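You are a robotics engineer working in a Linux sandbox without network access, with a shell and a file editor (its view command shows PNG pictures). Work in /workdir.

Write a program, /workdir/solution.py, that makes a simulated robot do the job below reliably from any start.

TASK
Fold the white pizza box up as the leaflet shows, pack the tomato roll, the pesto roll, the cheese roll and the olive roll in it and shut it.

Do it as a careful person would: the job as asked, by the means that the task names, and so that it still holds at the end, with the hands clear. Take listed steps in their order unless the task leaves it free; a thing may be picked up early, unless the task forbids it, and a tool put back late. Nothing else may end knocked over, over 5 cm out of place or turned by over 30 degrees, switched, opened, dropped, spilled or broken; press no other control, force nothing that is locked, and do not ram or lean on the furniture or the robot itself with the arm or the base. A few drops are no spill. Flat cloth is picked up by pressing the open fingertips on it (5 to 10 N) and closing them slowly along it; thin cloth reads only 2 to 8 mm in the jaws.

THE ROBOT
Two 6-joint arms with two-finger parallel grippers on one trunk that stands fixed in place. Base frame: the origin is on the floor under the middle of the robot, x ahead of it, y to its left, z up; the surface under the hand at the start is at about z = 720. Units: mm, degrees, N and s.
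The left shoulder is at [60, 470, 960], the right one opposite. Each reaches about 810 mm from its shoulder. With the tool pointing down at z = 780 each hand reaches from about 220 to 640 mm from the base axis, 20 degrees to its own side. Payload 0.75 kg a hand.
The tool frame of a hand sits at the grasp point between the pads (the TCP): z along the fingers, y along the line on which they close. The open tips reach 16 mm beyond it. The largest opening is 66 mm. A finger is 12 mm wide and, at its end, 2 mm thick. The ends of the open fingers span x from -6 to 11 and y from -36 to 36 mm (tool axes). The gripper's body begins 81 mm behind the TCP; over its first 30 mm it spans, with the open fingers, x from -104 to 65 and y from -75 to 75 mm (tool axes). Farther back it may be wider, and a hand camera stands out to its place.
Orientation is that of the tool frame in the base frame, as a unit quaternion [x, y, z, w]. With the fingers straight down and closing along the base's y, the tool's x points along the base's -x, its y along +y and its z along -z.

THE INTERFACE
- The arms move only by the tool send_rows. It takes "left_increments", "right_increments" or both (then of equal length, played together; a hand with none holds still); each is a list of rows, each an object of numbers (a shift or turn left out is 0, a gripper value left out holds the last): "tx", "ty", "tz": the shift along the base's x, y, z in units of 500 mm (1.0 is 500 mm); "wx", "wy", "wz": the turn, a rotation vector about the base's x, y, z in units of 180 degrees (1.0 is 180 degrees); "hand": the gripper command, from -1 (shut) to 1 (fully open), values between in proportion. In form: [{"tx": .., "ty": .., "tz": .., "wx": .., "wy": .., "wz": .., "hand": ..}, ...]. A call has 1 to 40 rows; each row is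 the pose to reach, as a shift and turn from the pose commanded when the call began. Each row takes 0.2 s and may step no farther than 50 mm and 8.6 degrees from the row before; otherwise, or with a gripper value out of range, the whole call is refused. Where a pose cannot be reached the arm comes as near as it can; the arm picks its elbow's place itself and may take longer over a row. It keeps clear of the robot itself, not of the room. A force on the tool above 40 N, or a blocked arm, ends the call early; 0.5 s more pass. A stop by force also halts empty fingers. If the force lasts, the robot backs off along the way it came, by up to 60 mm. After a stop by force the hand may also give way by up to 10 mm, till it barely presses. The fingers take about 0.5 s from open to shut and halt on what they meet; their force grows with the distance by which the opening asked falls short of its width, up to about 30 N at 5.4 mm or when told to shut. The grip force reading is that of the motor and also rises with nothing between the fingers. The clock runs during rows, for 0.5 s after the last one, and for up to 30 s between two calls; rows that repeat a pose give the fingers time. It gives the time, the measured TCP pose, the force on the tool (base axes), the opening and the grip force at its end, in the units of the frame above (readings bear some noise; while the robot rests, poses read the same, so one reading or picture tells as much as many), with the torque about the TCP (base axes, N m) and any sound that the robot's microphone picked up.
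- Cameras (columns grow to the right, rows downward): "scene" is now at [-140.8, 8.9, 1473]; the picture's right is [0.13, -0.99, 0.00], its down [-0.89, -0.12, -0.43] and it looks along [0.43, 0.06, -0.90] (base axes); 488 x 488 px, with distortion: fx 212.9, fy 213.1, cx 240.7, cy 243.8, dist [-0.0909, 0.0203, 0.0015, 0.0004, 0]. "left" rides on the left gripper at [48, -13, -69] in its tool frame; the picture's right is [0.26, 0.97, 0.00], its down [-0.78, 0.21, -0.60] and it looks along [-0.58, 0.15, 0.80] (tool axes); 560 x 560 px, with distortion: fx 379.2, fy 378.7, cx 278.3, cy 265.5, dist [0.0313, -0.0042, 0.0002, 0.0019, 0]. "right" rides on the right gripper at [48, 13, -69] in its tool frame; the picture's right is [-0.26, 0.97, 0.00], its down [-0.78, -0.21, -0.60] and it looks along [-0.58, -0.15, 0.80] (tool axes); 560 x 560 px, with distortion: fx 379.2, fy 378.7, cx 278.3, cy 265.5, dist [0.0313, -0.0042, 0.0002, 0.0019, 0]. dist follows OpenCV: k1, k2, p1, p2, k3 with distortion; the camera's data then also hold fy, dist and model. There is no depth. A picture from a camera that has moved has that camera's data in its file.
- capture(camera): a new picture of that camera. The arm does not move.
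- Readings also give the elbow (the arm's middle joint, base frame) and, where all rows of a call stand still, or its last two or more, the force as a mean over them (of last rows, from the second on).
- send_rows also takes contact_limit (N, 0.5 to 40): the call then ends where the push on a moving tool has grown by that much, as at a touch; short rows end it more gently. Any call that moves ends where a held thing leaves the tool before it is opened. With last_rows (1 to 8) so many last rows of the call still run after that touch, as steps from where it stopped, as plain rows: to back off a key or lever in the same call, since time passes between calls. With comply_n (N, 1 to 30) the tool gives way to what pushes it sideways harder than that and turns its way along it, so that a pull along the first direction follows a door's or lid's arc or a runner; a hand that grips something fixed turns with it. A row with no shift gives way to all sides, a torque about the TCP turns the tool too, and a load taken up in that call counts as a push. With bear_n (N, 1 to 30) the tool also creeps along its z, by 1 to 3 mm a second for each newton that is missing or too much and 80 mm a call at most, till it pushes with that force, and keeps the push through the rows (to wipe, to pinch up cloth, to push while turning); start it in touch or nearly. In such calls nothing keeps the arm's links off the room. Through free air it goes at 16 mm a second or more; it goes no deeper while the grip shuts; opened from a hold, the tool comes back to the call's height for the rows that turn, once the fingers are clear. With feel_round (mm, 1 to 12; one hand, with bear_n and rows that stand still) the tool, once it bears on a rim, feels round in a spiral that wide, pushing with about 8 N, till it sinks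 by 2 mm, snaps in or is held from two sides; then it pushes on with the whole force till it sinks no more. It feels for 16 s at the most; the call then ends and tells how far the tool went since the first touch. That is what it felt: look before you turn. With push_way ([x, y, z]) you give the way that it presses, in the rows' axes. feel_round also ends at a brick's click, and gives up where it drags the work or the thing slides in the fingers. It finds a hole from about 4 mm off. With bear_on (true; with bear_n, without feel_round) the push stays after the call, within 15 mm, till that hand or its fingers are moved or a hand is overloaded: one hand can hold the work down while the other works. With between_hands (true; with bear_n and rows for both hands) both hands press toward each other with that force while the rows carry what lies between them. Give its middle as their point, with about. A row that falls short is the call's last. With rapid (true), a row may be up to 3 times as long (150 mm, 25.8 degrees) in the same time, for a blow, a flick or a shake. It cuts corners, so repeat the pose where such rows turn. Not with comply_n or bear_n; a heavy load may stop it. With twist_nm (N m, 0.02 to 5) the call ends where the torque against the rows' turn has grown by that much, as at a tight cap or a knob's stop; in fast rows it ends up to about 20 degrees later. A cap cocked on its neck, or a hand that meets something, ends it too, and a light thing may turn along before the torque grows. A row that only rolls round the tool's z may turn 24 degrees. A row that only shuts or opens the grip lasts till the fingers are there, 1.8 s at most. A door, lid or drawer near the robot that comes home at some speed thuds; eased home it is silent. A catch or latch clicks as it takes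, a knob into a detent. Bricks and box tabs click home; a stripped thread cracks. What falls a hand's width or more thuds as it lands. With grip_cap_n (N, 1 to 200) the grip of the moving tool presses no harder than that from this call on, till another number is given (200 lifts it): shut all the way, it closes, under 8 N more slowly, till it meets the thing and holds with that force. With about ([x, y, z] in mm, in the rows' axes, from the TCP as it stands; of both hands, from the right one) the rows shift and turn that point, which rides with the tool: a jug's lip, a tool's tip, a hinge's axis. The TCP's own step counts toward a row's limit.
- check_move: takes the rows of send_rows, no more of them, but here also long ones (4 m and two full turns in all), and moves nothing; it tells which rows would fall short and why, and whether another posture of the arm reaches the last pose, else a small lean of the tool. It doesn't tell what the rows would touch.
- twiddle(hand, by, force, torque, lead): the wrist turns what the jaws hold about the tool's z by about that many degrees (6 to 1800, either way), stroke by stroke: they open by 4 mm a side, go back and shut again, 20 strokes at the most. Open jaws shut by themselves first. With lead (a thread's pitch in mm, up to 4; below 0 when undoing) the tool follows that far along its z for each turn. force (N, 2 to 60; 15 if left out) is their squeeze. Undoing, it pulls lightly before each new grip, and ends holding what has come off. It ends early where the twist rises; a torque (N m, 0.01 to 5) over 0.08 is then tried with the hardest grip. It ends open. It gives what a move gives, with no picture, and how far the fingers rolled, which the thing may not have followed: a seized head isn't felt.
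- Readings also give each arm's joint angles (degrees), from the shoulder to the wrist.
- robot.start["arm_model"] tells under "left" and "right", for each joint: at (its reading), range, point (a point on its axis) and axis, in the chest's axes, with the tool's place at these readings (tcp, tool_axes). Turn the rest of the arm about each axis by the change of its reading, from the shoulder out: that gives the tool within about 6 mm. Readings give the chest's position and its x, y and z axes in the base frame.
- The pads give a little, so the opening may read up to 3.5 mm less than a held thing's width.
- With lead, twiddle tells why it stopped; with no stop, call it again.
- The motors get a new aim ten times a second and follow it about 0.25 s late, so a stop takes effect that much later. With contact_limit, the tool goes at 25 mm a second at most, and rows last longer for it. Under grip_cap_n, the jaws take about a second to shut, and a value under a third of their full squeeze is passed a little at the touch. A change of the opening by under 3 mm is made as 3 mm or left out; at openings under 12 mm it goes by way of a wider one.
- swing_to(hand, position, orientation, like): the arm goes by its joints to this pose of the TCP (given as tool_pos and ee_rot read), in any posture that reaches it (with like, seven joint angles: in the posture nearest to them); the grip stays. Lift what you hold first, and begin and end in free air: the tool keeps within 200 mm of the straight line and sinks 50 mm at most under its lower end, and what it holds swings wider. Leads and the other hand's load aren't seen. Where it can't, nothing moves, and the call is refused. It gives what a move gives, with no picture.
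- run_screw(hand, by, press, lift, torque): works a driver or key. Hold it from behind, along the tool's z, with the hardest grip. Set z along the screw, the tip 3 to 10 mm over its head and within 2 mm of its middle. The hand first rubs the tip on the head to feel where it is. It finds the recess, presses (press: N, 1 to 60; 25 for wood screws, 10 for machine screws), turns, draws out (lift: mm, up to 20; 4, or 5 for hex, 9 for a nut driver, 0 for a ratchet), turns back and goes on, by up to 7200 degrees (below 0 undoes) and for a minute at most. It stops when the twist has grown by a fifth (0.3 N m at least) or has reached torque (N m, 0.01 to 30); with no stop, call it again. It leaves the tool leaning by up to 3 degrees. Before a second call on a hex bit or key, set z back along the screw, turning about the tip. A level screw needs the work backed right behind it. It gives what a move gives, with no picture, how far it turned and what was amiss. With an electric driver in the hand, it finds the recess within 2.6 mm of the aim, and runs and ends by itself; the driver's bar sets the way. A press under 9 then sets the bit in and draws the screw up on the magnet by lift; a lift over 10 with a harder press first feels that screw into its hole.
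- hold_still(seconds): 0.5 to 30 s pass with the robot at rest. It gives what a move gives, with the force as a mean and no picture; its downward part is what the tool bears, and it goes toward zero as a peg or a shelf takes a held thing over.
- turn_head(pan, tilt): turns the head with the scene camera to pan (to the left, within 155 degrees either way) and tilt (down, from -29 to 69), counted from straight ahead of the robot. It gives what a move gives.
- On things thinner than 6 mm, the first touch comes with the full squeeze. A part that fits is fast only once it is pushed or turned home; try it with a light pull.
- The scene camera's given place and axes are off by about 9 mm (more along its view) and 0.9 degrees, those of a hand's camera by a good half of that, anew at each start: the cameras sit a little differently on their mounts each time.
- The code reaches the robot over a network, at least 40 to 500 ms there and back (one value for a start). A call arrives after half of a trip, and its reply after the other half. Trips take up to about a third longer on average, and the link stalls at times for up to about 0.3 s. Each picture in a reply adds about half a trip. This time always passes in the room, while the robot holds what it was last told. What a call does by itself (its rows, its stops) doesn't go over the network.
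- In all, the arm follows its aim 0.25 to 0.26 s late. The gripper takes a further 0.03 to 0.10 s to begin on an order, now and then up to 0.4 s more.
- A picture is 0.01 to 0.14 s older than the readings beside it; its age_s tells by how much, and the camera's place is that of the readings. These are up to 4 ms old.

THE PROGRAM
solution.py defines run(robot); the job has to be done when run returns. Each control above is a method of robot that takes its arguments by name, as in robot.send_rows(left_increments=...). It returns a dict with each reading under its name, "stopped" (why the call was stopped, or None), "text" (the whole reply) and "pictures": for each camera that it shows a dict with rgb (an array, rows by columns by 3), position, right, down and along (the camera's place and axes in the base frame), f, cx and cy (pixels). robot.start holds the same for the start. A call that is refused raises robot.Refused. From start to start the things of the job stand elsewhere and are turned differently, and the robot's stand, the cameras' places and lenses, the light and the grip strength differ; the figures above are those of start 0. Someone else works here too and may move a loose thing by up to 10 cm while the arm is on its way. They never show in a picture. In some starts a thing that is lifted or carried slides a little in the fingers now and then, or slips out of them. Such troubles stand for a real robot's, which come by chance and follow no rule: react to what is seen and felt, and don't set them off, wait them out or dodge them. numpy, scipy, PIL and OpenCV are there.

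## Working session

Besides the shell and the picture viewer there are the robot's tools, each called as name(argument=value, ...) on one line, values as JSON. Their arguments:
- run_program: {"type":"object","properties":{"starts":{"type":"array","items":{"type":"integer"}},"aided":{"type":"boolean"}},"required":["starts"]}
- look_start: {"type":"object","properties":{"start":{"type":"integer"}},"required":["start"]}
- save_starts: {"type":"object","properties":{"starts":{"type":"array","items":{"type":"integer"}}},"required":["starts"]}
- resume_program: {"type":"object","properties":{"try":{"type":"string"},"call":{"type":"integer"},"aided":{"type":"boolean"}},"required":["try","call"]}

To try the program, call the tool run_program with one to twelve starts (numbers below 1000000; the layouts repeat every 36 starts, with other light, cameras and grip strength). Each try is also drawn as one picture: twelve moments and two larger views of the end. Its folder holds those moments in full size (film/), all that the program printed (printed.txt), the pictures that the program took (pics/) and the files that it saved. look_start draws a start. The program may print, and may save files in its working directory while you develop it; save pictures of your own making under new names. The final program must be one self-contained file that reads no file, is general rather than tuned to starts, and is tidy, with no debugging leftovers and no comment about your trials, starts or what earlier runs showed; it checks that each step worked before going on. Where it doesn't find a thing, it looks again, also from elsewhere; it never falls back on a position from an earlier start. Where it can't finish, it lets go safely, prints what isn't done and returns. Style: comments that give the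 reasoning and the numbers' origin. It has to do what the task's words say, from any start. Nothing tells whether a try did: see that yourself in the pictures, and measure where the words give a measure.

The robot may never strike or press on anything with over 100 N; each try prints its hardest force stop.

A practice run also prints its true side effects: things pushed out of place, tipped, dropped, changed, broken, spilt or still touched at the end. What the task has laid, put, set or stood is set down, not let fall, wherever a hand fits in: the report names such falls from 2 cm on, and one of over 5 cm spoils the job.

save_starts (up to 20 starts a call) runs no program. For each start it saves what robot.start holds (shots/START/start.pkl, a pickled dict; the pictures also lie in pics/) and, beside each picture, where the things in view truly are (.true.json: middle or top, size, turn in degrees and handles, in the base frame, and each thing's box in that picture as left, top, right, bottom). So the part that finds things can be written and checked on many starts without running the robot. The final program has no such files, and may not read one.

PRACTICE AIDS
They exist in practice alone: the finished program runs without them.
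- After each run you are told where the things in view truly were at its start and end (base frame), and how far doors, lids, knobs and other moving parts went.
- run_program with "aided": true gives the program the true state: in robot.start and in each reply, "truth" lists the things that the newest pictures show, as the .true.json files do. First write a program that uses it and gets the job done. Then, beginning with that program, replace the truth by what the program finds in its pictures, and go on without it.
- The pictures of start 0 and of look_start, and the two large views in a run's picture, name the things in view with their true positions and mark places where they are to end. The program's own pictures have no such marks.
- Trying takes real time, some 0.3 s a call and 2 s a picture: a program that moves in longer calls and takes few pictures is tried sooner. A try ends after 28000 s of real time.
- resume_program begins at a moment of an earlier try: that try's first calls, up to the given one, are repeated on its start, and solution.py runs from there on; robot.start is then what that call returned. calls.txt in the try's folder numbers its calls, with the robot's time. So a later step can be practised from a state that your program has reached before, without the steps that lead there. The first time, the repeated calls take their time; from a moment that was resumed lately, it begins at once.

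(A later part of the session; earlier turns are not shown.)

View /workdir/v/a.png

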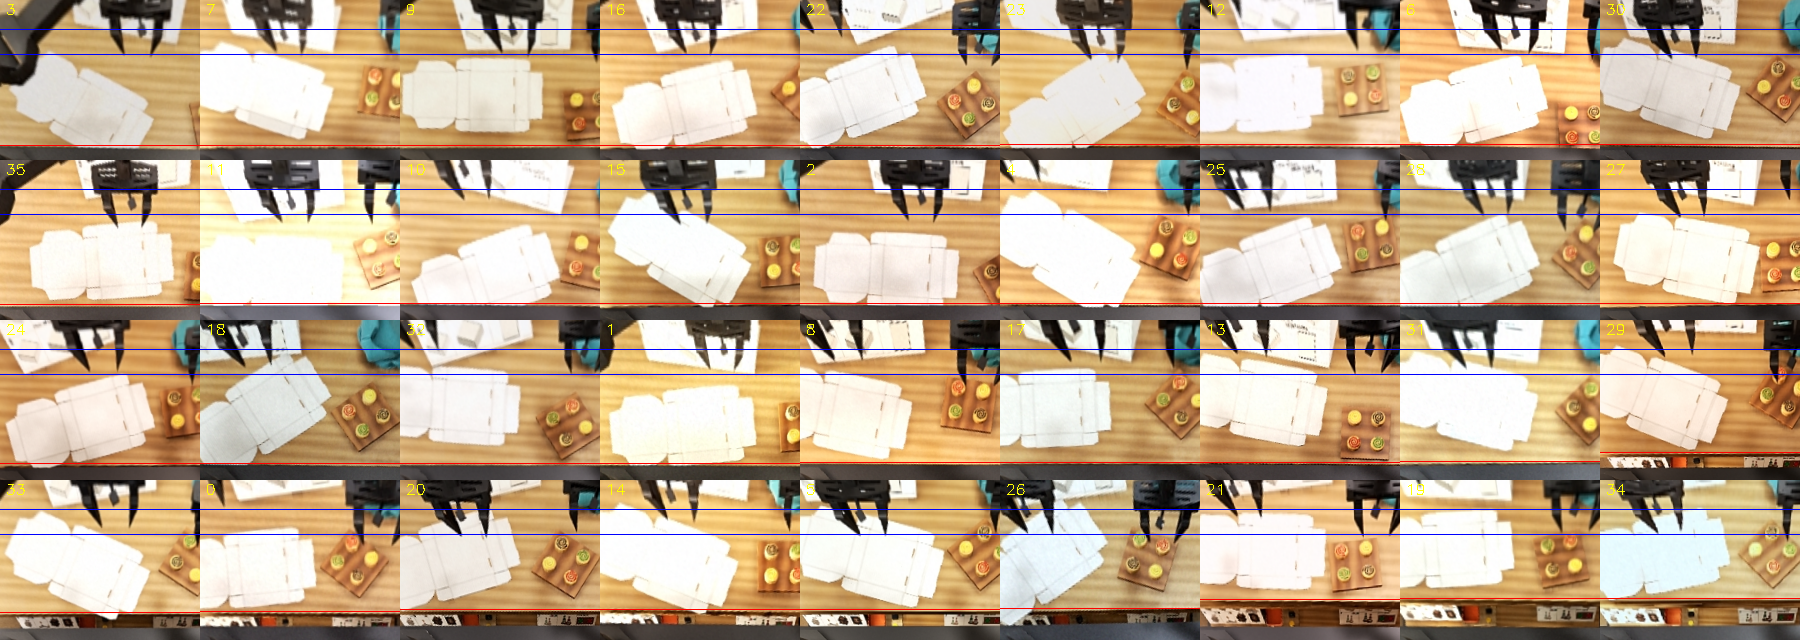

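```bash
cd /workdir && ls && wc -l src/* && cat src/a_arm.py
```

```text
__pycache__
dev
pics
runs
shots
solution.py
src
start0
tab.py
v
  457 src/a_arm.py
  308 src/b_see.py
   54 src/c_food.py
  284 src/d_bench.py
  472 src/e_job.py
 1575 total
"""Fold the pizza box as its leaflet shows, pack the four rolls and shut the lid.

The flat blank is the yardstick: its outline calibrates both arms and their cameras. From then
on a hinged model of the box is fitted to the hand cameras' pictures before and after each fold.
The left hand does most of the folding while the right one holds the card, which slides at less
than a newton. Units are mm, degrees, N and s. A pose is (position, 3x3 axes) in the base frame.
"""
import re
from contextlib import suppress
from itertools import islice, product

import cv2
import numpy as np
from scipy.ndimage import map_coordinates
from scipy.optimize import least_squares
from scipy.spatial.transform import Rotation


class GiveUp(Exception):
    """A step cannot be done."""


class Astray(Exception):
    """A thing is not where it was last seen, so the move has to be planned anew."""


# ---------------------------------------------------------------------------------- geometry

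TABLE = 720.0
UP = np.array([0, 0, 1.0])
DOWN = np.diag([-1.0, 1.0, -1.0])  # the tool's axes with the fingers down, closing along y
NO_PUSH = np.zeros(3)


def ray(angle):
    return np.array([np.cos(np.radians(angle)), np.sin(np.radians(angle))])


def rx(angle):
    c, s = ray(angle)
    return np.array([[1, 0, 0], [0, c, -s], [0, s, c]])


def ry(angle):
    c, s = ray(angle)
    return np.array([[c, 0, s], [0, 1, 0], [-s, 0, c]])


def rz(angle):
    c, s = ray(angle)
    return np.array([[c, -s, 0], [s, c, 0], [0, 0, 1]])


def turn(vector):
    return Rotation.from_rotvec(np.asarray(vector, float), degrees=True).as_matrix()


def rotvec(axes):
    return Rotation.from_matrix(axes).as_rotvec(degrees=True)


def bearing(vector):
    return np.degrees(np.arctan2(vector[1], vector[0]))


def place(spot, points):
    """Points of a thing that lies on the table at spot = (x, y, yaw), in the base frame."""
    return np.asarray(points, float) @ rz(spot[2]).T + [spot[0], spot[1], TABLE]


def moved(pose, shift):
    return pose[0] + shift, pose[1]


def line(start, end, mm, degrees):
    """Poses on the straight way after start, at most so far apart."""
    shift, spin = end[0] - start[0], rotvec(end[1] @ start[1].T)
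    n = int(max(np.linalg.norm(shift) / mm, np.linalg.norm(spin) / degrees) + 0.999) or 1
    return [(start[0] + shift * i / n, turn(spin * i / n) @ start[1]) for i in range(1, n + 1)]


def span(first, last, step):
    """Evenly spaced values after first, up to last."""
    return np.linspace(first, last, int(abs(last - first) / step) + 2)[1:]


# -------------------------------------------------------------------------------- kinematics

# From robot.start["arm_model"]: link lengths, and the upper arm's built-in kink. The right
# arm's turning joints count the other way round than the left one's.
SHOULDER = {'left': np.array([60, 470, 960.0]), 'right': np.array([60, -470, 960.0])}
SENSE = {'left': -1, 'right': 1}
UPPER_ARM, KINK, FOREARM, HAND = 305.94, 11.31, 300.0, 200.0
TIP = np.array([4.3, 0, 16.0])  # between the fingers' ends, in the tool's axes
WIDE = 66.0  # the largest opening

# Balls (x, y, z, radius in the tool's axes) round the gripper's body, camera and fingers.
BALLS = np.array([(0, 55, -96, 25), (0, -55, -96, 25), (0, 20, -96, 30), (0, -20, -96, 30),
                  (-80, 0, -100, 28), (-45, 0, -115, 28), (45, 0, -80, 25), (4, 30, 0, 10),
                  (4, -30, 0, 10), (4, 38, -35, 20), (4, -38, -35, 20), (4, 42, -65, 25),
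                  (4, -42, -65, 25), (0, 0, -140, 40), (0, 0, -200, 38)], float)
PLATFORM_X, PLATFORM_Z = 185, 833  # the front upper edge of the plate that the arms stand on


def links(side, q):
    """The tool's pose, and each joint's axis and a point on it."""
    sense, shoulder = SENSE[side], SHOULDER[side]
    waist = rz(sense * q[0])
    elbow = shoulder + waist @ ry(q[1] + KINK) @ [0, 0, UPPER_ARM]
    forearm = waist @ ry(q[1] + q[2])
    wrist = elbow + forearm[:, 2] * FOREARM
    rolled = forearm @ rz(sense * q[3])
    tool = rolled @ ry(q[4]) @ rz(sense * q[5])
    axes = np.array([sense * UP, waist[:, 1], waist[:, 1], sense * forearm[:, 2], rolled[:, 1],
                     sense * tool[:, 2]])
    points = np.array([shoulder, shoulder, elbow, wrist, wrist, wrist])
    return wrist + tool[:, 2] * HAND, tool, axes, points


def forward(side, q):
    return links(side, q)[:2]


def inverse(side, pose, near=None):
    """Joint angles for a pose, with the wrist nearest to near; None if it is too far away."""
    sense, wrist = SENSE[side], pose[0] - pose[1][:, 2] * HAND - SHOULDER[side]
    cosine = (wrist @ wrist - UPPER_ARM ** 2 - FOREARM ** 2) / (2 * UPPER_ARM * FOREARM)
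    if abs(cosine) > 1:
        return None
    waist, bend = bearing(wrist), np.degrees(np.arccos(cosine))
    tilt = bearing([wrist[2], np.hypot(*wrist[:2])]) - bearing([UPPER_ARM, 0] + FOREARM * ray(bend))
    m = (rz(waist) @ ry(tilt + bend)).T @ pose[1]
    pitch = np.degrees(np.arccos(np.clip(m[2, 2], -1, 1)))
    ways = np.array([[sense * waist, tilt - KINK, bend + KINK, sense * bearing(k * m[:2, 2]),
                      k * pitch, sense * bearing([-k * m[2, 0], k * m[2, 1]])] for k in (1, -1)])
    if near is None:
        return ways[0]
    ways[:, 3::2] = near[3::2] + (ways[:, 3::2] - near[3::2] + 180) % 360 - 180
    return ways[abs(ways - near).sum(1).argmin()]


def jacobian(side, q):
    """Metres and radians of the tool for a radian of each joint."""
    position, _, axes, points = links(side, q)
    return np.vstack([np.cross(axes, position - points).T / 1000, axes.T])


def gravity(side, q):
    """The links' weight as a torque at each joint, in N m."""
    _, tool, axes, points = links(side, q)
    shoulder, elbow, wrist = points[1:4]
    # Kilograms, centre, and how many joints carry it; the masses are fitted to the arm's sag.
    masses = [(0.95, shoulder + 0.68 * (elbow - shoulder), 2),
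              (0.4, elbow + 0.35 * (wrist - elbow), 3), (0.35, elbow + 0.8 * (wrist - elbow), 4),
              (0.1, wrist + tool @ [0, 0, 45], 5), (0.65, wrist + tool @ [-8, 0, 115], 6)]
    torque = np.zeros(6)
    for mass, centre, n in masses:
        arm = (centre - points[:n]) / 1000
        torque[:n] += 9.81 * mass * (arm[:, 0] * axes[:n, 1] - arm[:, 1] * axes[:n, 0])
    return torque


def balls(side, q):
    """Centres and radii of the balls round the hand and the forearm."""
    position, tool, _, points = links(side, q)
    forearm = points[3] + np.outer([0.2, 0.4, 0.6, 0.8, 1], points[2] - points[3])
    return np.vstack([position + BALLS[:, :3] @ tool.T, forearm]), np.r_[BALLS[:, 3], [35] * 5]


def at(point, axes, opening=0.0):
    """The pose that puts the fingers' ends on a point.

    With an opening it is the end of the finger on the tool's +y side; below 0, the other one.
    """
    return np.asarray(point, float) - axes @ (TIP + [0, opening / 2, 0]), axes


def leaning(point, heading, lean):
    """The pose in which both fingers, 12 mm wide, stand on a level face and point outward by lean."""
    return at(point + 6 * ray(lean)[1] * UP, rz(heading) @ ry(-lean) @ DOWN)


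# -------------------------------------------------------------------------------------- arms

# How each joint falls short of its command, fitted to commands and readings: degrees per N m
# of the links' weight, degrees lost to friction (fixed, and per N m), and degrees per N m that
# the command has to lie beyond a contact to press on it.
SAG = np.array([0, 0.187, 0.131, 0.93, 0.69, 0])
FRICTION = np.array([0.2, 0.56, 0.42, 0.12, 0.2, 0.15])
LOAD_FRICTION = np.array([0, 0.08, 0.026, 0, 0, 0])
GIVE = np.array([0.3, 0.22, 0.25, 1.5, 1.5, 1.5])


class Arm:
    """One soft arm: where it truly is, and what to command so that it gets somewhere."""

    def __init__(self, side, reading):
        self.side, self.other = side, None
        self.errors = np.zeros(12)  # joint offsets; shift and turn of the camera on its mount
        self.friction = np.ones(6)  # this arm's friction, as a share of the usual
        self.doubt = np.eye(12) * 0.25 ** 2  # covariance of the commanded pose and the friction
        self.opening, self.push = WIDE, NO_PUSH
        self.read(reading)
        self.halt()
        centre, axes = camera_of(reading['pictures'][side])
        position, tool = forward(side, self.q)
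        self.eye = tool.T @ (centre - position), tool.T @ axes[:, 2]

    def read(self, reading):
        side = self.side
        q = np.delete(reading[side + '_joint angles'], 2)
        # The position is read more finely than the angles, so it polishes the first three.
        j = np.radians(1000) * jacobian(side, q)[:3, :3]
        miss = reading[side + '_tool_pos'] - forward(side, q)[0]
        q[:3] += np.linalg.solve(j.T @ j + np.eye(3), j.T @ miss)
        self.q, self.gap = q, reading[side + '_opening']

    def joints(self):
        return self.q + self.errors[:6]

    def pose(self):
        return forward(self.side, self.joints())

    def heading(self, point):
        return bearing(point - SHOULDER[self.side])

    def tip(self, sense=0):
        """The end of the finger on the tool's +y (1) or -y (-1) side, or the point between."""
        position, axes = self.pose()
        return position + axes @ (TIP + [0, sense * self.gap / 2, 0])

    def above(self, pose, height):
        """A higher pose, from which shoulder and elbow both turn downward to reach this one.

        Friction then holds both back the same way, and the fingers land where they should.
        """
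        q = inverse(self.side, pose)
        if q is None:
            return pose
        _, _, axes, points = links(self.side, q)
        way = np.cross(axes[1], 2 * points[3] - points[1] - points[2])
        return moved(pose, way * height / way[2])

    def halt(self):
        """After a stop the robot counts its rows from where the arm is."""
        self.commanded = forward(self.side, self.q - SAG * gravity(self.side, self.q))
        self.aim, self.goal, self.lead = self.q.copy(), self.pose(), np.zeros(6)
        self.doubt[:6] = self.doubt[:, :6] = 0
        self.doubt[:6, :6] = np.diag([6, 6, 6, 0.8, 0.8, 0.8]) ** 2

    def command(self, pose, push):
        """The pose to ask for, so that the tool comes to this one and presses with push."""
        q = inverse(self.side, pose, self.aim + self.errors[:6])
        if q is None:
            raise GiveUp(f'the {self.side} hand cannot reach {pose[0].round()}')
        q = q - self.errors[:6]
        load = gravity(self.side, q)
        # Friction holds each joint back against the way that it last went.
        self.lead = np.clip(self.lead + (q - self.aim) / 0.06, -1, 1)
        self.aim = q
        if push[2] < -5:
            self.lead[1] = 1
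        rub = self.lead * self.friction * (FRICTION + LOAD_FRICTION * abs(load))
        press = GIVE * (jacobian(self.side, q)[:3].T @ push)
        return forward(self.side, q - SAG * load + rub + press)

    def learn(self, before):
        """A Kalman step on the commanded pose and the friction, after a move through free air."""
        load, asked = gravity(self.side, self.q), inverse(self.side, self.commanded, self.q)
        sliding = (abs(self.lead) > 0.99) & ((self.q - before) * self.lead > 0.7)
        if asked is None or abs(self.q[4]) < 12 or not sliding.any():
            return
        j = jacobian(self.side, self.q)
        j = np.vstack([np.radians(1000) * j[:3], self.commanded[1].T @ j[3:]])
        rub = self.lead * (FRICTION + LOAD_FRICTION * abs(load))
        h = np.c_[np.linalg.inv(j), -np.diag(rub)][sliding]
        miss = (self.q - asked - SAG * load + rub * self.friction)[sliding]
        noise = np.array([0.2, 0.2, 0.2, 0.5, 0.35, 0.5])[sliding]
        spread = h @ self.doubt @ h.T + np.diag(noise ** 2)
        if miss @ np.linalg.solve(spread, miss) > 40:  # so far off that it has met something
            return
        gain = self.doubt @ h.T @ np.linalg.inv(spread)
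        step = gain @ miss
        self.doubt += np.diag(np.repeat([0.15, 0.02, 0.005, 0.005], 3) ** 2) - gain @ h @ self.doubt
        self.commanded = self.commanded[0] + step[:3], self.commanded[1] @ turn(step[3:6])
        self.friction = self.friction + step[6:]

    def room(self, q):
        """The distance that the arm would keep from the other one and from the platform."""
        mine, radii = balls(self.side, q)
        theirs, their_radii = balls(self.other.side, self.other.joints())
        apart = np.linalg.norm(mine[:, None] - theirs, axis=2) - radii[:, None] - their_radii
        plate = np.hypot(*np.maximum(mine[:, ::2] - [PLATFORM_X, PLATFORM_Z], 0).T) - radii - 16
        return min(apart.min(), plate.min())

    def strain(self, poses):
        """How awkward a run of poses is; infinite where the arm cannot follow it."""
        q, worst = None, 0
        for pose in poses:
            q = inverse(self.side, pose, q)
            # A few degrees inside the joints' ranges, and short of a stretched elbow.
            if q is None or q[1] > 66 or q[2] < 32 or q[4] > 121 or q[4] < -100:
                return np.inf
            room, rolls = self.room(q), abs(q[3::2])
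            if room < 0 or rolls.max() > 168:
                return np.inf
            worst = max(worst, 2 * max(0, 25 - room) + max(0, 50 - q[2]) + max(0, 30 - abs(q[4]))
                        + np.maximum(rolls - 90, 0).sum() / 5)
        return worst

    def choose(self, options, poses_of, cost=lambda option: 0):
        """The way of doing a move that is least awkward and costs least."""
        options = list(options)
        marks = [self.strain(poses_of(option)) + cost(option) for option in options]
        if min(marks) == np.inf:
            raise GiveUp(f'the {self.side} hand cannot reach {poses_of(options[0])[0][0].round()}')
        return options[int(np.argmin(marks))]


class Rig:
    """Both arms. A waypoint is (pose, opening, push)."""

    def __init__(self, robot):
        self.robot, self.clicks = robot, 0
        self.left, self.right = self.arms = Arm('left', robot.start), Arm('right', robot.start)
        self.left.other, self.right.other = self.right, self.left

    def take_in(self, reply):
        for arm in self.arms:
            arm.read(reply)
        self.clicks += sum(heard.count('click') for heard in re.findall('heard:.*', reply['text']))

    def send(self, paths, **options):
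        """Play {arm: waypoints}; gives the reply and, if cut short, the waypoint it was at."""
        orders = {arm: [(arm.command(pose, push), opening) for pose, opening, push in path]
                  for arm, path in paths.items()}
        last = {arm: arm.commanded for arm in paths}
        rows, waypoint_of_row = {arm: [] for arm in paths}, []
        for i in range(len(next(iter(paths.values())))):
            # A row may step 50 mm and 8.6 degrees.
            n = max(len(line(last[arm], orders[arm][i][0], 48, 8.3)) for arm in paths)
            waypoint_of_row += [i] * n
            for arm in paths:
                (position, axes), opening = orders[arm][i]
                shift, spin = position - last[arm][0], rotvec(axes @ last[arm][1].T)
                rows[arm] += [(last[arm][0] + shift * k / n, turn(spin * k / n) @ last[arm][1], opening)
                              for k in range(1, n + 1)]
                last[arm] = position, axes
        done = 0
        while done < len(waypoint_of_row):
            steps = {arm: np.array([[*(position - arm.commanded[0]) / 500,
                                     *rotvec(axes @ arm.commanded[1].T) / 180, 2 * opening / WIDE - 1]
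                                    for position, axes, opening in rows[arm][done:done + 40]])
                     for arm in paths}
            # A call ends before its turn comes near half a circle, where the rotation vector jumps.
            n = min(np.r_[np.linalg.norm(s[:, 3:6], axis=1) > 0.94, True].argmax() for s in steps.values())
            keys = ('tx', 'ty', 'tz', 'wx', 'wy', 'wz', 'hand')
            reply = self.robot.send_rows(**options, **{
                arm.side + '_increments': [dict(zip(keys, row)) for row in steps[arm][:n].tolist()]
                for arm in paths})
            for arm in paths:
                arm.commanded = rows[arm][done + n - 1][:2]
            self.take_in(reply)
            if reply['stopped'] or 'approached as far' in reply['text']:
                for arm in self.arms if reply['stopped'] else paths:
                    arm.halt()
                row = re.search(r'row (\d+)', reply['stopped'] or '')
                return reply, waypoint_of_row[done + min(n, int(row[1]) if row else n) - 1]
            done += n
        return reply, None

    def play(self, paths, free=False, carrying=False, **options):
        """Follow {arm: waypoints}; free says that the way leads through free air."""
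        n = max(map(len, paths.values()))
        paths = {arm: path + path[-1:] * (n - len(path)) for arm, path in paths.items()}
        before = {arm: arm.q.copy() for arm in paths}
        # A stop also takes the push off the other hand, which then has to press again.
        holding = {arm: (arm.goal, arm.opening, arm.push) for arm in self.arms
                   if arm not in paths and arm.push.any()}
        for _ in range(12):
            for arm, path in paths.items():
                arm.goal, arm.opening, arm.push = path[-1]
            reply, reached = self.send(paths, **options)
            if reached is None:
                break
            free = False
            if carrying or 'held thing left' not in (reply['stopped'] or ''):
                for arm in paths:
                    arm.push = NO_PUSH
                if holding:
                    self.play({arm: [waypoint] * 2 for arm, waypoint in holding.items()})
                break
            # Card that gives way between the fingers counts as lost too; the fold goes on.
            paths = {arm: path[reached:] for arm, path in paths.items()}
            n = len(next(iter(paths.values())))
            paths.update({arm: [waypoint] * n for arm, waypoint in holding.items()})
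        if free:
            for arm in paths:
                arm.learn(before[arm])
        return reply

    def go(self, arm, *poses, opening=None, push=NO_PUSH, mm=15, degrees=7, rest=0, **options):
        """Straight lines through the poses, in rows of so many mm, then rest rows at the end."""
        opening, path = arm.opening if opening is None else opening, []
        for start, end in zip((arm.goal,) + poses, poses):
            path += [(pose, opening, np.array(push, float)) for pose in line(start, end, mm, degrees)]
        return self.play({arm: path + path[-1:] * rest}, **options)

    def trace(self, arm, waypoints, mm=6, degrees=5):
        """Straight lines through the waypoints, with the opening changing evenly on the way."""
        path, start, gap = [], arm.goal, arm.opening
        for end, opening, push in waypoints:
            poses = line(start, end, mm, degrees)
            gaps = np.linspace(gap, opening, len(poses) + 1)[1:]
            path += [(pose, g, push) for pose, g in zip(poses, gaps)]
            start, gap = end, opening
        return self.play({arm: path})

    def grip(self, arm, opening, cap=200, rest=2, **options):
        return self.go(arm, arm.goal, opening=opening, rest=rest, grip_cap_n=cap, **options)

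    def rise(self, arm, height=70):
        arm.goal = arm.pose()[0], arm.goal[1]
        self.go(arm, moved(arm.goal, height * UP), free=True)

    def wait(self, seconds):
        self.take_in(self.robot.hold_still(seconds=seconds))

    def travel(self, arm, pose, obstacles, opening):
        """Go by the joints, on the lowest way that keeps clear of the obstacles' points."""
        def clearance(q):
            centres, radii = balls(arm.side, q)
            apart = np.linalg.norm(centres[:, None] - obstacles, axis=2).min(1)
            return min((np.minimum(apart, centres[:, 2] - TABLE) - radii).min(), arm.room(q))

        first, final = arm.aim + arm.errors[:6], inverse(arm.side, pose)
        if final is None:
            raise GiveUp(f'the {arm.side} hand cannot reach {pose[0].round()}')
        wanted, best = min(20, clearance(first), clearance(final)) - 3, (-np.inf, None)
        for up_first, up_last in ((0, 0), (0, 80), (80, 0), (80, 80), (0, 160), (160, 0), (160, 160)):
            stops = [first, inverse(arm.side, moved(arm.goal, up_first * UP), first),
                     inverse(arm.side, moved(pose, up_last * UP), final), final]
            if any(q is None for q in stops):
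                continue
            way = np.vstack([np.linspace(a, b, int(abs(b - a).max() / 1.5) + 2)[1:]
                             for a, b in zip(stops, stops[1:])])
            best = max(best, (min(map(clearance, way[::2])), way), key=lambda b: b[0])
            if best[0] >= wanted:
                break
        if best[1] is None:
            raise GiveUp(f'the {arm.side} arm is stretched too far')
        path, last = [], arm.goal
        for q in best[1]:
            if len(line(last, forward(arm.side, q), 28, 6)) > 1:
                last = forward(arm.side, q)
                path.append((last, opening, NO_PUSH))
        return self.play({arm: path + [(pose, opening, NO_PUSH)] * 2}, free=True, grip_cap_n=200)
```

```bash
cd /workdir && cat src/b_see.py src/c_food.py
```

```text
# ----------------------------------------------------------------------------------- the box

CARD = 3.0  # its thickness; the creases turn about the middle of it


def mirrored(half):
    return half + [(-u, v) for u, v in half[::-1]]


def panel_table():
    """name: (parent, a point of its crease, the way out from the crease, convex outline).

    All in the flat blank's own axes, as measured in close pictures of it: from the middle of
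    the floor, v towards the lid and u to the right of that, which is away from the robot.
    """
    def strip(parent, half_width, crease, end):
        outline = mirrored([(half_width, crease), (half_width, end)])
        return parent, (0, crease), 90 * np.sign(end), outline

    panels = {'floor': (None, (0, 0), 0, mirrored([(99, -94), (99, 94)])),
              'front wall': strip('floor', 100, -94, -145.1),
              'wall top': strip('front wall', 95.5, -145.1, -152),
              'inner wall': strip('wall top', 95.5, -152, -201.5),
              'back wall': strip('floor', 99, 94, 145),
              'lid': strip('back wall', 94.3, 145, 323),
              'lid flap': ('lid', (0, 323), 90, mirrored([(88, 323), (79, 364.5)]))}
    side = [(99, -91), (150.2, -91), (150.2, 91), (99, 91)]
    ear = [(102.2, 90.7), (148.2, 90.7), (148.2, 129), (140, 150), (102.2, 150)]
    wing = [(94.3, 149.5), (105, 152.5), (120, 166.5), (137, 194), (137, 298), (94.3, 315)]
    for name, s in (('far', 1), ('near', -1)):
        panels[name + ' side'] = 'floor', (s * 99, 0), 90 - s * 90, np.array(side) * [s, 1]
        panels[name + ' wing'] = 'lid', (s * 94.3, 285), 90 - s * 90, np.array(wing) * [s, 1]
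        for end, e in (('front', -1), ('back', 1)):
            outline = np.array(ear) * [s, e]
            panels[f'{name} {end} ear'] = name + ' side', (s * 127, e * 90.7), e * 90, outline
    return panels


class Panel:
    """One stiff piece of the card, with points along its rim and all over it."""

    def __init__(self, parent, crease, way_out, outline):
        self.parent, self.crease, self.way_out = parent, np.array([*crease, 0.0]), way_out
        corners = np.array(outline, float)
        ends = np.roll(corners, -1, 0)
        lengths = np.linalg.norm(ends - corners, axis=1)
        normals = (ends - corners)[:, ::-1] * [1, -1] / lengths[:, None]
        self.normals = normals * np.sign(((corners - corners.mean(0)) * normals).sum(1))[:, None]
        self.limits = (corners * self.normals).sum(1)
        rim = [[*(a + (b - a) * t), 0, *normal, 0]
               for a, b, normal, length in zip(corners, ends, self.normals, lengths) if length > 8
               for t in np.linspace(3 / length, 1 - 3 / length, max(2, int(length / 5)))]
        self.rim, self.outward = np.hsplit(np.array(rim), 2)
        self.width = ((corners - crease) @ ray(way_out)).max()
        low, high = corners.min(0), corners.max(0)
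        grid = np.mgrid[low[0]:high[0]:22, low[1]:high[1]:22, 0:1].reshape(3, -1).T
        self.cloud = np.vstack([self.rim[::3], grid[self.holds(grid)]])

    def holds(self, points, margin=0.0):
        return (points[:, :2] @ self.normals.T <= self.limits + margin).all(1)


PANELS = {name: Panel(*shape) for name, shape in panel_table().items()}


class Box:
    """The box's spot (x, y, yaw) and the angles of its creases, 0 when flat."""

    def __init__(self, spot, angles=()):
        self.spot = np.array(spot, float)
        self.angles = {**dict.fromkeys(PANELS, 0.0), **dict(angles)}

    def but(self, spot=None, angles=()):
        return Box(self.spot if spot is None else spot, {**self.angles, **dict(angles)})

    def frames(self):
        """name: (shift, axes) that take the flat blank's points to where that panel is now."""
        frames = {None: (place(self.spot, [0, 0, CARD / 2]), rz(self.spot[2]))}
        for name, panel in PANELS.items():
            shift, axes = frames[panel.parent]
            if self.angles[name]:
                folded = axes @ rz(panel.way_out) @ ry(-self.angles[name]) @ rz(-panel.way_out)
                shift, axes = shift + (axes - folded) @ panel.crease, folded
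            frames[name] = shift, axes
        return frames

    def crease(self, name):
        """A point of a crease, and axes there: x out along the unfolded flap, z out of its inside."""
        panel = PANELS[name]
        shift, axes = self.frames()[panel.parent]
        return shift + axes @ panel.crease, axes @ rz(panel.way_out)

    def cloud(self):
        frames = self.frames()
        return np.vstack([frames[name][0] + panel.cloud @ frames[name][1].T for name, panel in PANELS.items()])

    def edges(self, eye):
        """The rim points that, seen from eye, have white card on one side only.

        Gives for each its panel's number, and the point and its outward normal on the flat blank.
        """
        frames, found = self.frames(), []
        for k, (name, panel) in enumerate(PANELS.items()):
            local_eye = frames[name][1].T @ (eye - frames[name][0])
            sight = local_eye - panel.rim
            sight /= np.linalg.norm(sight, axis=1)[:, None]
            # Rims that no crease joins to another panel show their brown cut, if they face the eye.
            cut = ~np.any([other.holds(panel.rim + panel.outward, 0.1) for other in PANELS.values()], 0)
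            brown = cut & ((sight * panel.outward).sum(1) > 0.4)
            rows = np.c_[np.full(len(sight), k), panel.rim + np.sign(local_eye[2]) * CARD / 2 * UP,
                         panel.outward, brown]
            found.append(rows[abs(sight[:, 2]) > 0.08])
        found = np.vstack(found)
        owner, flat, outward, brown = found[:, 0].astype(int), found[:, 1:4], found[:, 4:7], found[:, 7] > 0
        beside, seen = self.points(owner, flat + 2 * outward), np.ones(len(owner), bool)
        for k, (name, panel) in enumerate(PANELS.items()):
            shift, axes = frames[name]
            local_eye, sight = axes.T @ (eye - shift), (beside - eye) @ axes
            depth = -local_eye[2] / np.where(sight[:, 2] == 0, 1e-9, sight[:, 2])
            hit = (owner != k) & (depth > 0) & panel.holds(local_eye + sight * depth[:, None], 1.5)
            seen &= ~(hit & ((depth < 1) | ~brown))
        return owner[seen], flat[seen], outward[seen]

    def points(self, owner, flat):
        frames = self.frames()
        shifts, axes = (np.array([frames[name][k] for name in PANELS]) for k in (0, 1))
        return shifts[owner] + np.einsum('nij,nj->ni', axes[owner], flat)


def outer_face(end, lengths, angles):
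    """(v, z) on the card's outside, so far along each panel before (-1) or behind (1) the floor."""
    total = np.cumsum(angles)
    v, z = [94, CARD / 2] + ray(total) @ lengths + CARD / 2 * ray(total[-1] - 90)
    return np.array([end * v, z])


def carried_by(name):
    """The numbers of a panel and of those that hang on it."""
    family = {name}
    for other, panel in PANELS.items():
        if panel.parent in family:
            family.add(other)
    return [k for k, other in enumerate(PANELS) if other in family]


# ------------------------------------------------------------------------------------ seeing

def camera_of(picture):
    u, _, v = np.linalg.svd(np.array([picture['right'], picture['down'], picture['along']]).T)
    return np.array(picture['position'], float), u @ v


class View:
    """A picture with its lens, and the place of its camera."""

    def __init__(self, picture, arm=None):
        self.rgb = picture['rgb'].astype(np.float32)
        self.lens = [picture[key] for key in ('f', 'fy', 'cx', 'cy')] + list(picture['dist'][:4])
        self.told = self.camera = camera_of(picture)
        if arm:
            self.side, self.q = arm.side, arm.q.copy()
            self.camera = self.corrected(arm.errors)
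        smooth = cv2.GaussianBlur(self.rgb, (0, 0), 0.8)
        red, green, blue = np.moveaxis(smooth, 2, 0)
        # The robot is the only large black thing over the table.
        dark = (smooth.max(2) < 0.36 * np.percentile(smooth.max(2), 90)).astype(np.uint8)
        size = 11 if arm else 3
        dark = cv2.morphologyEx(dark, cv2.MORPH_OPEN, np.ones((size, size)))
        self.open = cv2.dilate(dark, np.ones((size + 2, size + 2))) == 0
        # Wood and the card's brown cut have about half as much blue as red, whatever the shade;
        # the board has three fifths as much green as red, the table four fifths.
        self.white = (blue - 0.5 * red) / 100
        self.reddish = (red - green) / (red + 20) / 0.2

    def corrected(self, errors):
        """The hand camera's place, given the errors of its arm."""
        (read, read_axes), (true, axes) = forward(self.side, self.q), forward(self.side, self.q + errors[:6])
        return (true + axes @ (read_axes.T @ (self.told[0] - read) + errors[6:9]),
                axes @ turn(errors[9:]) @ read_axes.T @ self.told[1])

    def pixels(self, points, camera=None):
        centre, axes = camera or self.camera
        fx, fy, cx, cy, k1, k2, p1, p2 = self.lens
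        x, y, z = np.moveaxis((points - centre) @ axes, -1, 0)
        x, y = x / np.maximum(z, 5), y / np.maximum(z, 5)
        r = np.minimum(x * x + y * y, 3)  # beyond the picture's corners the lens model fails
        radial = 1 + k1 * r + k2 * r * r
        return np.stack([fx * (x * radial + 2 * p1 * x * y + p2 * (r + 2 * x * x)) + cx,
                         fy * (y * radial + 2 * p2 * x * y + p1 * (r + 2 * y * y)) + cy], -1)

    def sample(self, image, pixels):
        """The image at the nearest pixels; 0 outside it."""
        padded = np.pad(image, [(1, 1)] * 2 + [(0, 0)] * (image.ndim - 2))
        index = np.clip(pixels + 1.5, 0, len(padded) - 1).astype(int)
        return padded[index[..., 1], index[..., 0]]

    def normals(self, points, outward, along):
        """Pixels of edge points, and the edge's outward normal in the picture."""
        pixels = self.pixels(points)
        across = (self.pixels(points + along) - pixels)[:, ::-1] * [1, -1]
        across *= np.sign((across * (self.pixels(points + outward) - pixels)).sum(1))[:, None]
        return pixels, across / (np.linalg.norm(across, axis=1)[:, None] + 1e-9)

    def slopes(self, image, blur):
        """The way in which the image falls; every clear edge counts the same, as about 1."""
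        smooth = cv2.GaussianBlur(image, (0, 0), blur)
        slopes = -np.dstack(np.gradient(smooth)[::-1]) * blur * 2.5 / 0.35
        slopes /= np.maximum(1, np.linalg.norm(slopes, axis=2))[..., None]
        return slopes * self.open[..., None]

    def search(self, image, edges, spot, reach, turns, step):
        """Slide and turn a thing's edges (points, outward, along) to where the image shows them."""
        pixel = np.linalg.norm(place(spot, [0, 0, 0]) - self.camera[0]) / self.lens[0]
        slopes = self.slopes(image, max(1.2, 0.7 * step / pixel))
        shifts = np.mgrid[-reach:reach + 1:step, -reach:reach + 1:step, 0:1].reshape(3, -1).T
        middle, best = place(spot, [0, 0, 0]), (-np.inf, spot)
        points, outward, along = (e[::len(e) // 150 + 1] for e in edges)
        for angle in turns:
            axes = rz(angle)
            turned = middle + (points - middle) @ axes.T
            normals = self.normals(turned, outward @ axes.T, along @ axes.T)[1]
            score = (self.sample(slopes, self.pixels(turned + shifts[:, None])) * normals).sum(2).mean(1)
            best = max(best, (score.max(), spot + [*shifts[score.argmax(), :2], angle]), key=lambda b: b[0])
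        return best

    def nearest_edges(self, image, pixels, normals, reach):
        """Where the image falls most steeply near each pixel, along its normal, and if it does."""
        steps = np.arange(-reach - 1, reach + 1.1, 0.5)
        probes = pixels[:, None] + normals[:, None] * steps[:, None]
        values = map_coordinates(image, [probes[..., 1], probes[..., 0]], order=1, mode='nearest')
        fall = (values[:, :-2] - values[:, 2:]) * self.sample(self.open, probes[:, 1:-1])
        k = (fall * np.exp(-0.5 * (steps[1:-1] / reach) ** 2))[:, 1:-1].argmax(1) + 1
        before, peak, after = (fall[np.arange(len(k)), k + i] for i in (-1, 0, 1))
        vertex = 0.5 * (before - after) / np.minimum(before - 2 * peak + after, -1e-6)
        return pixels + normals * (steps[1:-1][k] + 0.5 * np.clip(vertex, -1, 1))[:, None], peak > 0.06

    def box_edges(self, box, edges=None):
        """The box's visible edges in the base frame: points, outward and along."""
        owner, flat, outward = edges or box.edges(self.camera[0])
        points = box.points(owner, flat)
        return (points, box.points(owner, flat + outward) - points,
                box.points(owner, flat + np.cross(outward, UP)) - points)

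    def scan(self, box, name, angles):
        """The box with that angle of a crease at which its flap's edges show best."""
        slopes = self.slopes(self.white, 2.5)

        def score(trial):
            pixels, normals = self.normals(*self.box_edges(trial))
            # An edge that is in plain view and doesn't show counts against the angle.
            return ((self.sample(slopes, pixels) * normals).sum(1) - 0.35 * self.sample(self.open, pixels)).sum()

        return max((box.but(angles={name: angle}) for angle in angles), key=score)

    def fit(self, box, creases=(), reaches=(9, 5, 3), doubt=40, slack=1):
        """Fit the box's spot, which may be off by doubt mm, and these creases to the nearest edges.

        The camera may be off by slack times 1.5 mm and 0.3 degrees. Gives the box, the edges
        found (points, pixels, normals), and for each panel how many were found and looked for.
        """
        start, first_camera = box, self.camera
        spread = np.r_[doubt, doubt, doubt / 3, slack * np.repeat([1.5, 0.3], 3), [15] * len(creases)]

        def guess(x):
            angles = {name: start.angles[name] + change for name, change in zip(creases, x[9:])}
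            return start.but(start.spot + x[:3], angles), (first_camera[0] + x[3:6], turn(x[6:9]) @ first_camera[1])

        def misses(x):
            trial, camera = guess(x)
            return ((self.pixels(trial.points(owner, flat), camera) - found) * normals).sum(1)

        x = np.zeros(len(spread))
        for reach in reaches:
            edges = box.edges(self.camera[0])
            pixels, normals = self.normals(*self.box_edges(box, edges))
            in_view = self.sample(self.open, pixels)
            found, good = self.nearest_edges(self.white, pixels, normals, reach)
            owner, flat, found, normals = (e[good & in_view] for e in (edges[0], edges[1], found, normals))
            for _ in range(3):
                # Far misses are other edges. Neighbours err alike, so each counts as 2.5 px off.
                weight = 0.4 / np.sqrt(1 + (misses(x) / max(0.6, reach / 5)) ** 2)
                x = least_squares(lambda x: np.r_[weight * misses(x), x / spread], x, max_nfev=2).x
            box, self.camera = guess(x)
        close = abs(misses(x)) < 1.5
        counts = np.array([np.bincount(o, minlength=len(PANELS)) for o in (owner[close], edges[0][in_view])])
        self.camera = first_camera
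        return box, (box.points(owner, flat)[close], found[close], normals[close]), counts

    def locate(self, box, creases, reach):
        """The box as the picture shows it, within reach mm of its spot; None if that is unclear."""
        turns = np.linspace(-1, 1, 9 + reach // 10) * reach / 4
        spot = self.search(self.white, self.box_edges(box), box.spot, reach, turns, 4 + reach / 30)[1]
        box = self.fit(box.but(spot))[0]
        for name in creases:
            box = self.scan(box, name, range(-8, 121, 4))
        box, _, (found, sought) = self.fit(box, creases)
        for panels in map(carried_by, creases):
            if found[panels].sum() < max(5, 0.35 * sought[panels].sum()):
                return None
        return box if found.sum() > max(40, 0.5 * sought.sum()) else None

    def from_above(self, image, middle, reach, step):
        """The image on the level plane through middle, rows along x, and where it is in view."""
        grid = middle + np.moveaxis(np.mgrid[-reach:reach:step, -reach:reach:step, 0:1][..., 0], 0, 2)
        pixels = self.pixels(grid).astype(np.float32)
        return grid, cv2.remap(image, pixels, None, cv2.INTER_LINEAR), self.sample(self.open, pixels)


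# ----------------------------------------------------------------------- the board and rolls

BOARD_HALF, BOARD_HEIGHT = 97.0, 12.0  # it measures 190 by 200
ROLL_RADIUS, ROLL_HEIGHT = 26.5, 20.0
ROLLS = ('tomato', 'pesto', 'cheese', 'olive')


def board_edges(spot):
    """Points along the board's rim, with the ways outward and along."""
    rim = np.array([[BOARD_HALF, t, BOARD_HEIGHT / 2, 1, 0, 0, 0, 1, 0] for t in range(-88, 89, 8)], float)
    rim = np.vstack([(rim.reshape(-1, 3) @ rz(k).T).reshape(-1, 9) for k in range(0, 360, 90)])
    return place(spot, rim[:, :3]), rim[:, 3:6] @ rz(spot[2]).T, rim[:, 6:] @ rz(spot[2]).T


def find_board(view, near, reach):
    """The spot of the board, which is square enough for its yaw to count within 90 degrees."""
    spot = np.array([*near[:2], 0.0])
    score, spot = view.search(view.reddish, board_edges(spot), spot, reach, range(-45, 45, 5), 8)
    _, spot = view.search(view.reddish, board_edges(spot), spot, 9, range(-4, 5), 1.5)
    return spot if score > 0.3 else None


def find_rolls(view, middle, reach):
    """The rolls whose tops are level with middle: (filling, the middle of the top)."""
    grid, rgb, clear = view.from_above(view.rgb, middle, reach, 1.0)
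    # On a spiral all edges face its middle. Doubled angles make dark and light edges alike.
    smooth = cv2.GaussianBlur(np.log(rgb + 20), (0, 0), 0.8)
    slope = np.gradient(smooth, axis=0) + 1j * np.gradient(smooth, axis=1)
    facing = (slope ** 2).sum(2) / ((abs(slope) ** 2).sum(2) + 0.04 ** 2) * clear
    x, y = np.mgrid[-27:28, -27:28]
    radius = np.hypot(x, y)
    ring = (radius > 3) & (radius < ROLL_RADIUS)
    kernel = np.exp(2j * np.arctan2(y, x)) * ring / ring.sum()
    score = sum(cv2.filter2D(part(facing), -1, part(kernel), borderType=cv2.BORDER_CONSTANT)
                for part in (np.real, np.imag))
    rolls = []
    while score.max() > 0.31:  # a spiral scores 0.4 to 0.7, straight edges up to 0.25
        top = grid[np.unravel_index(score.argmax(), score.shape)]
        distance = np.linalg.norm(grid - top, axis=2)
        rolls.append((filling(rgb[distance < 19] + 1), top))
        score[distance < 45] = 0
    return sorted(rolls, key=lambda roll: ROLLS.index(roll[0]))


def filling(colours):
    """Which roll has these colours on its top: green, black, red or only yellow with the dough."""
    red, green, _ = colours.T
    if np.percentile(green / red, 85) > 1.08:
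        return 'pesto'
    if np.percentile(red, 15) < 0.55 * np.percentile(red, 90):
        return 'olive'
    return 'tomato' if np.percentile(green / red, 15) < 0.55 else 'cheese'
```

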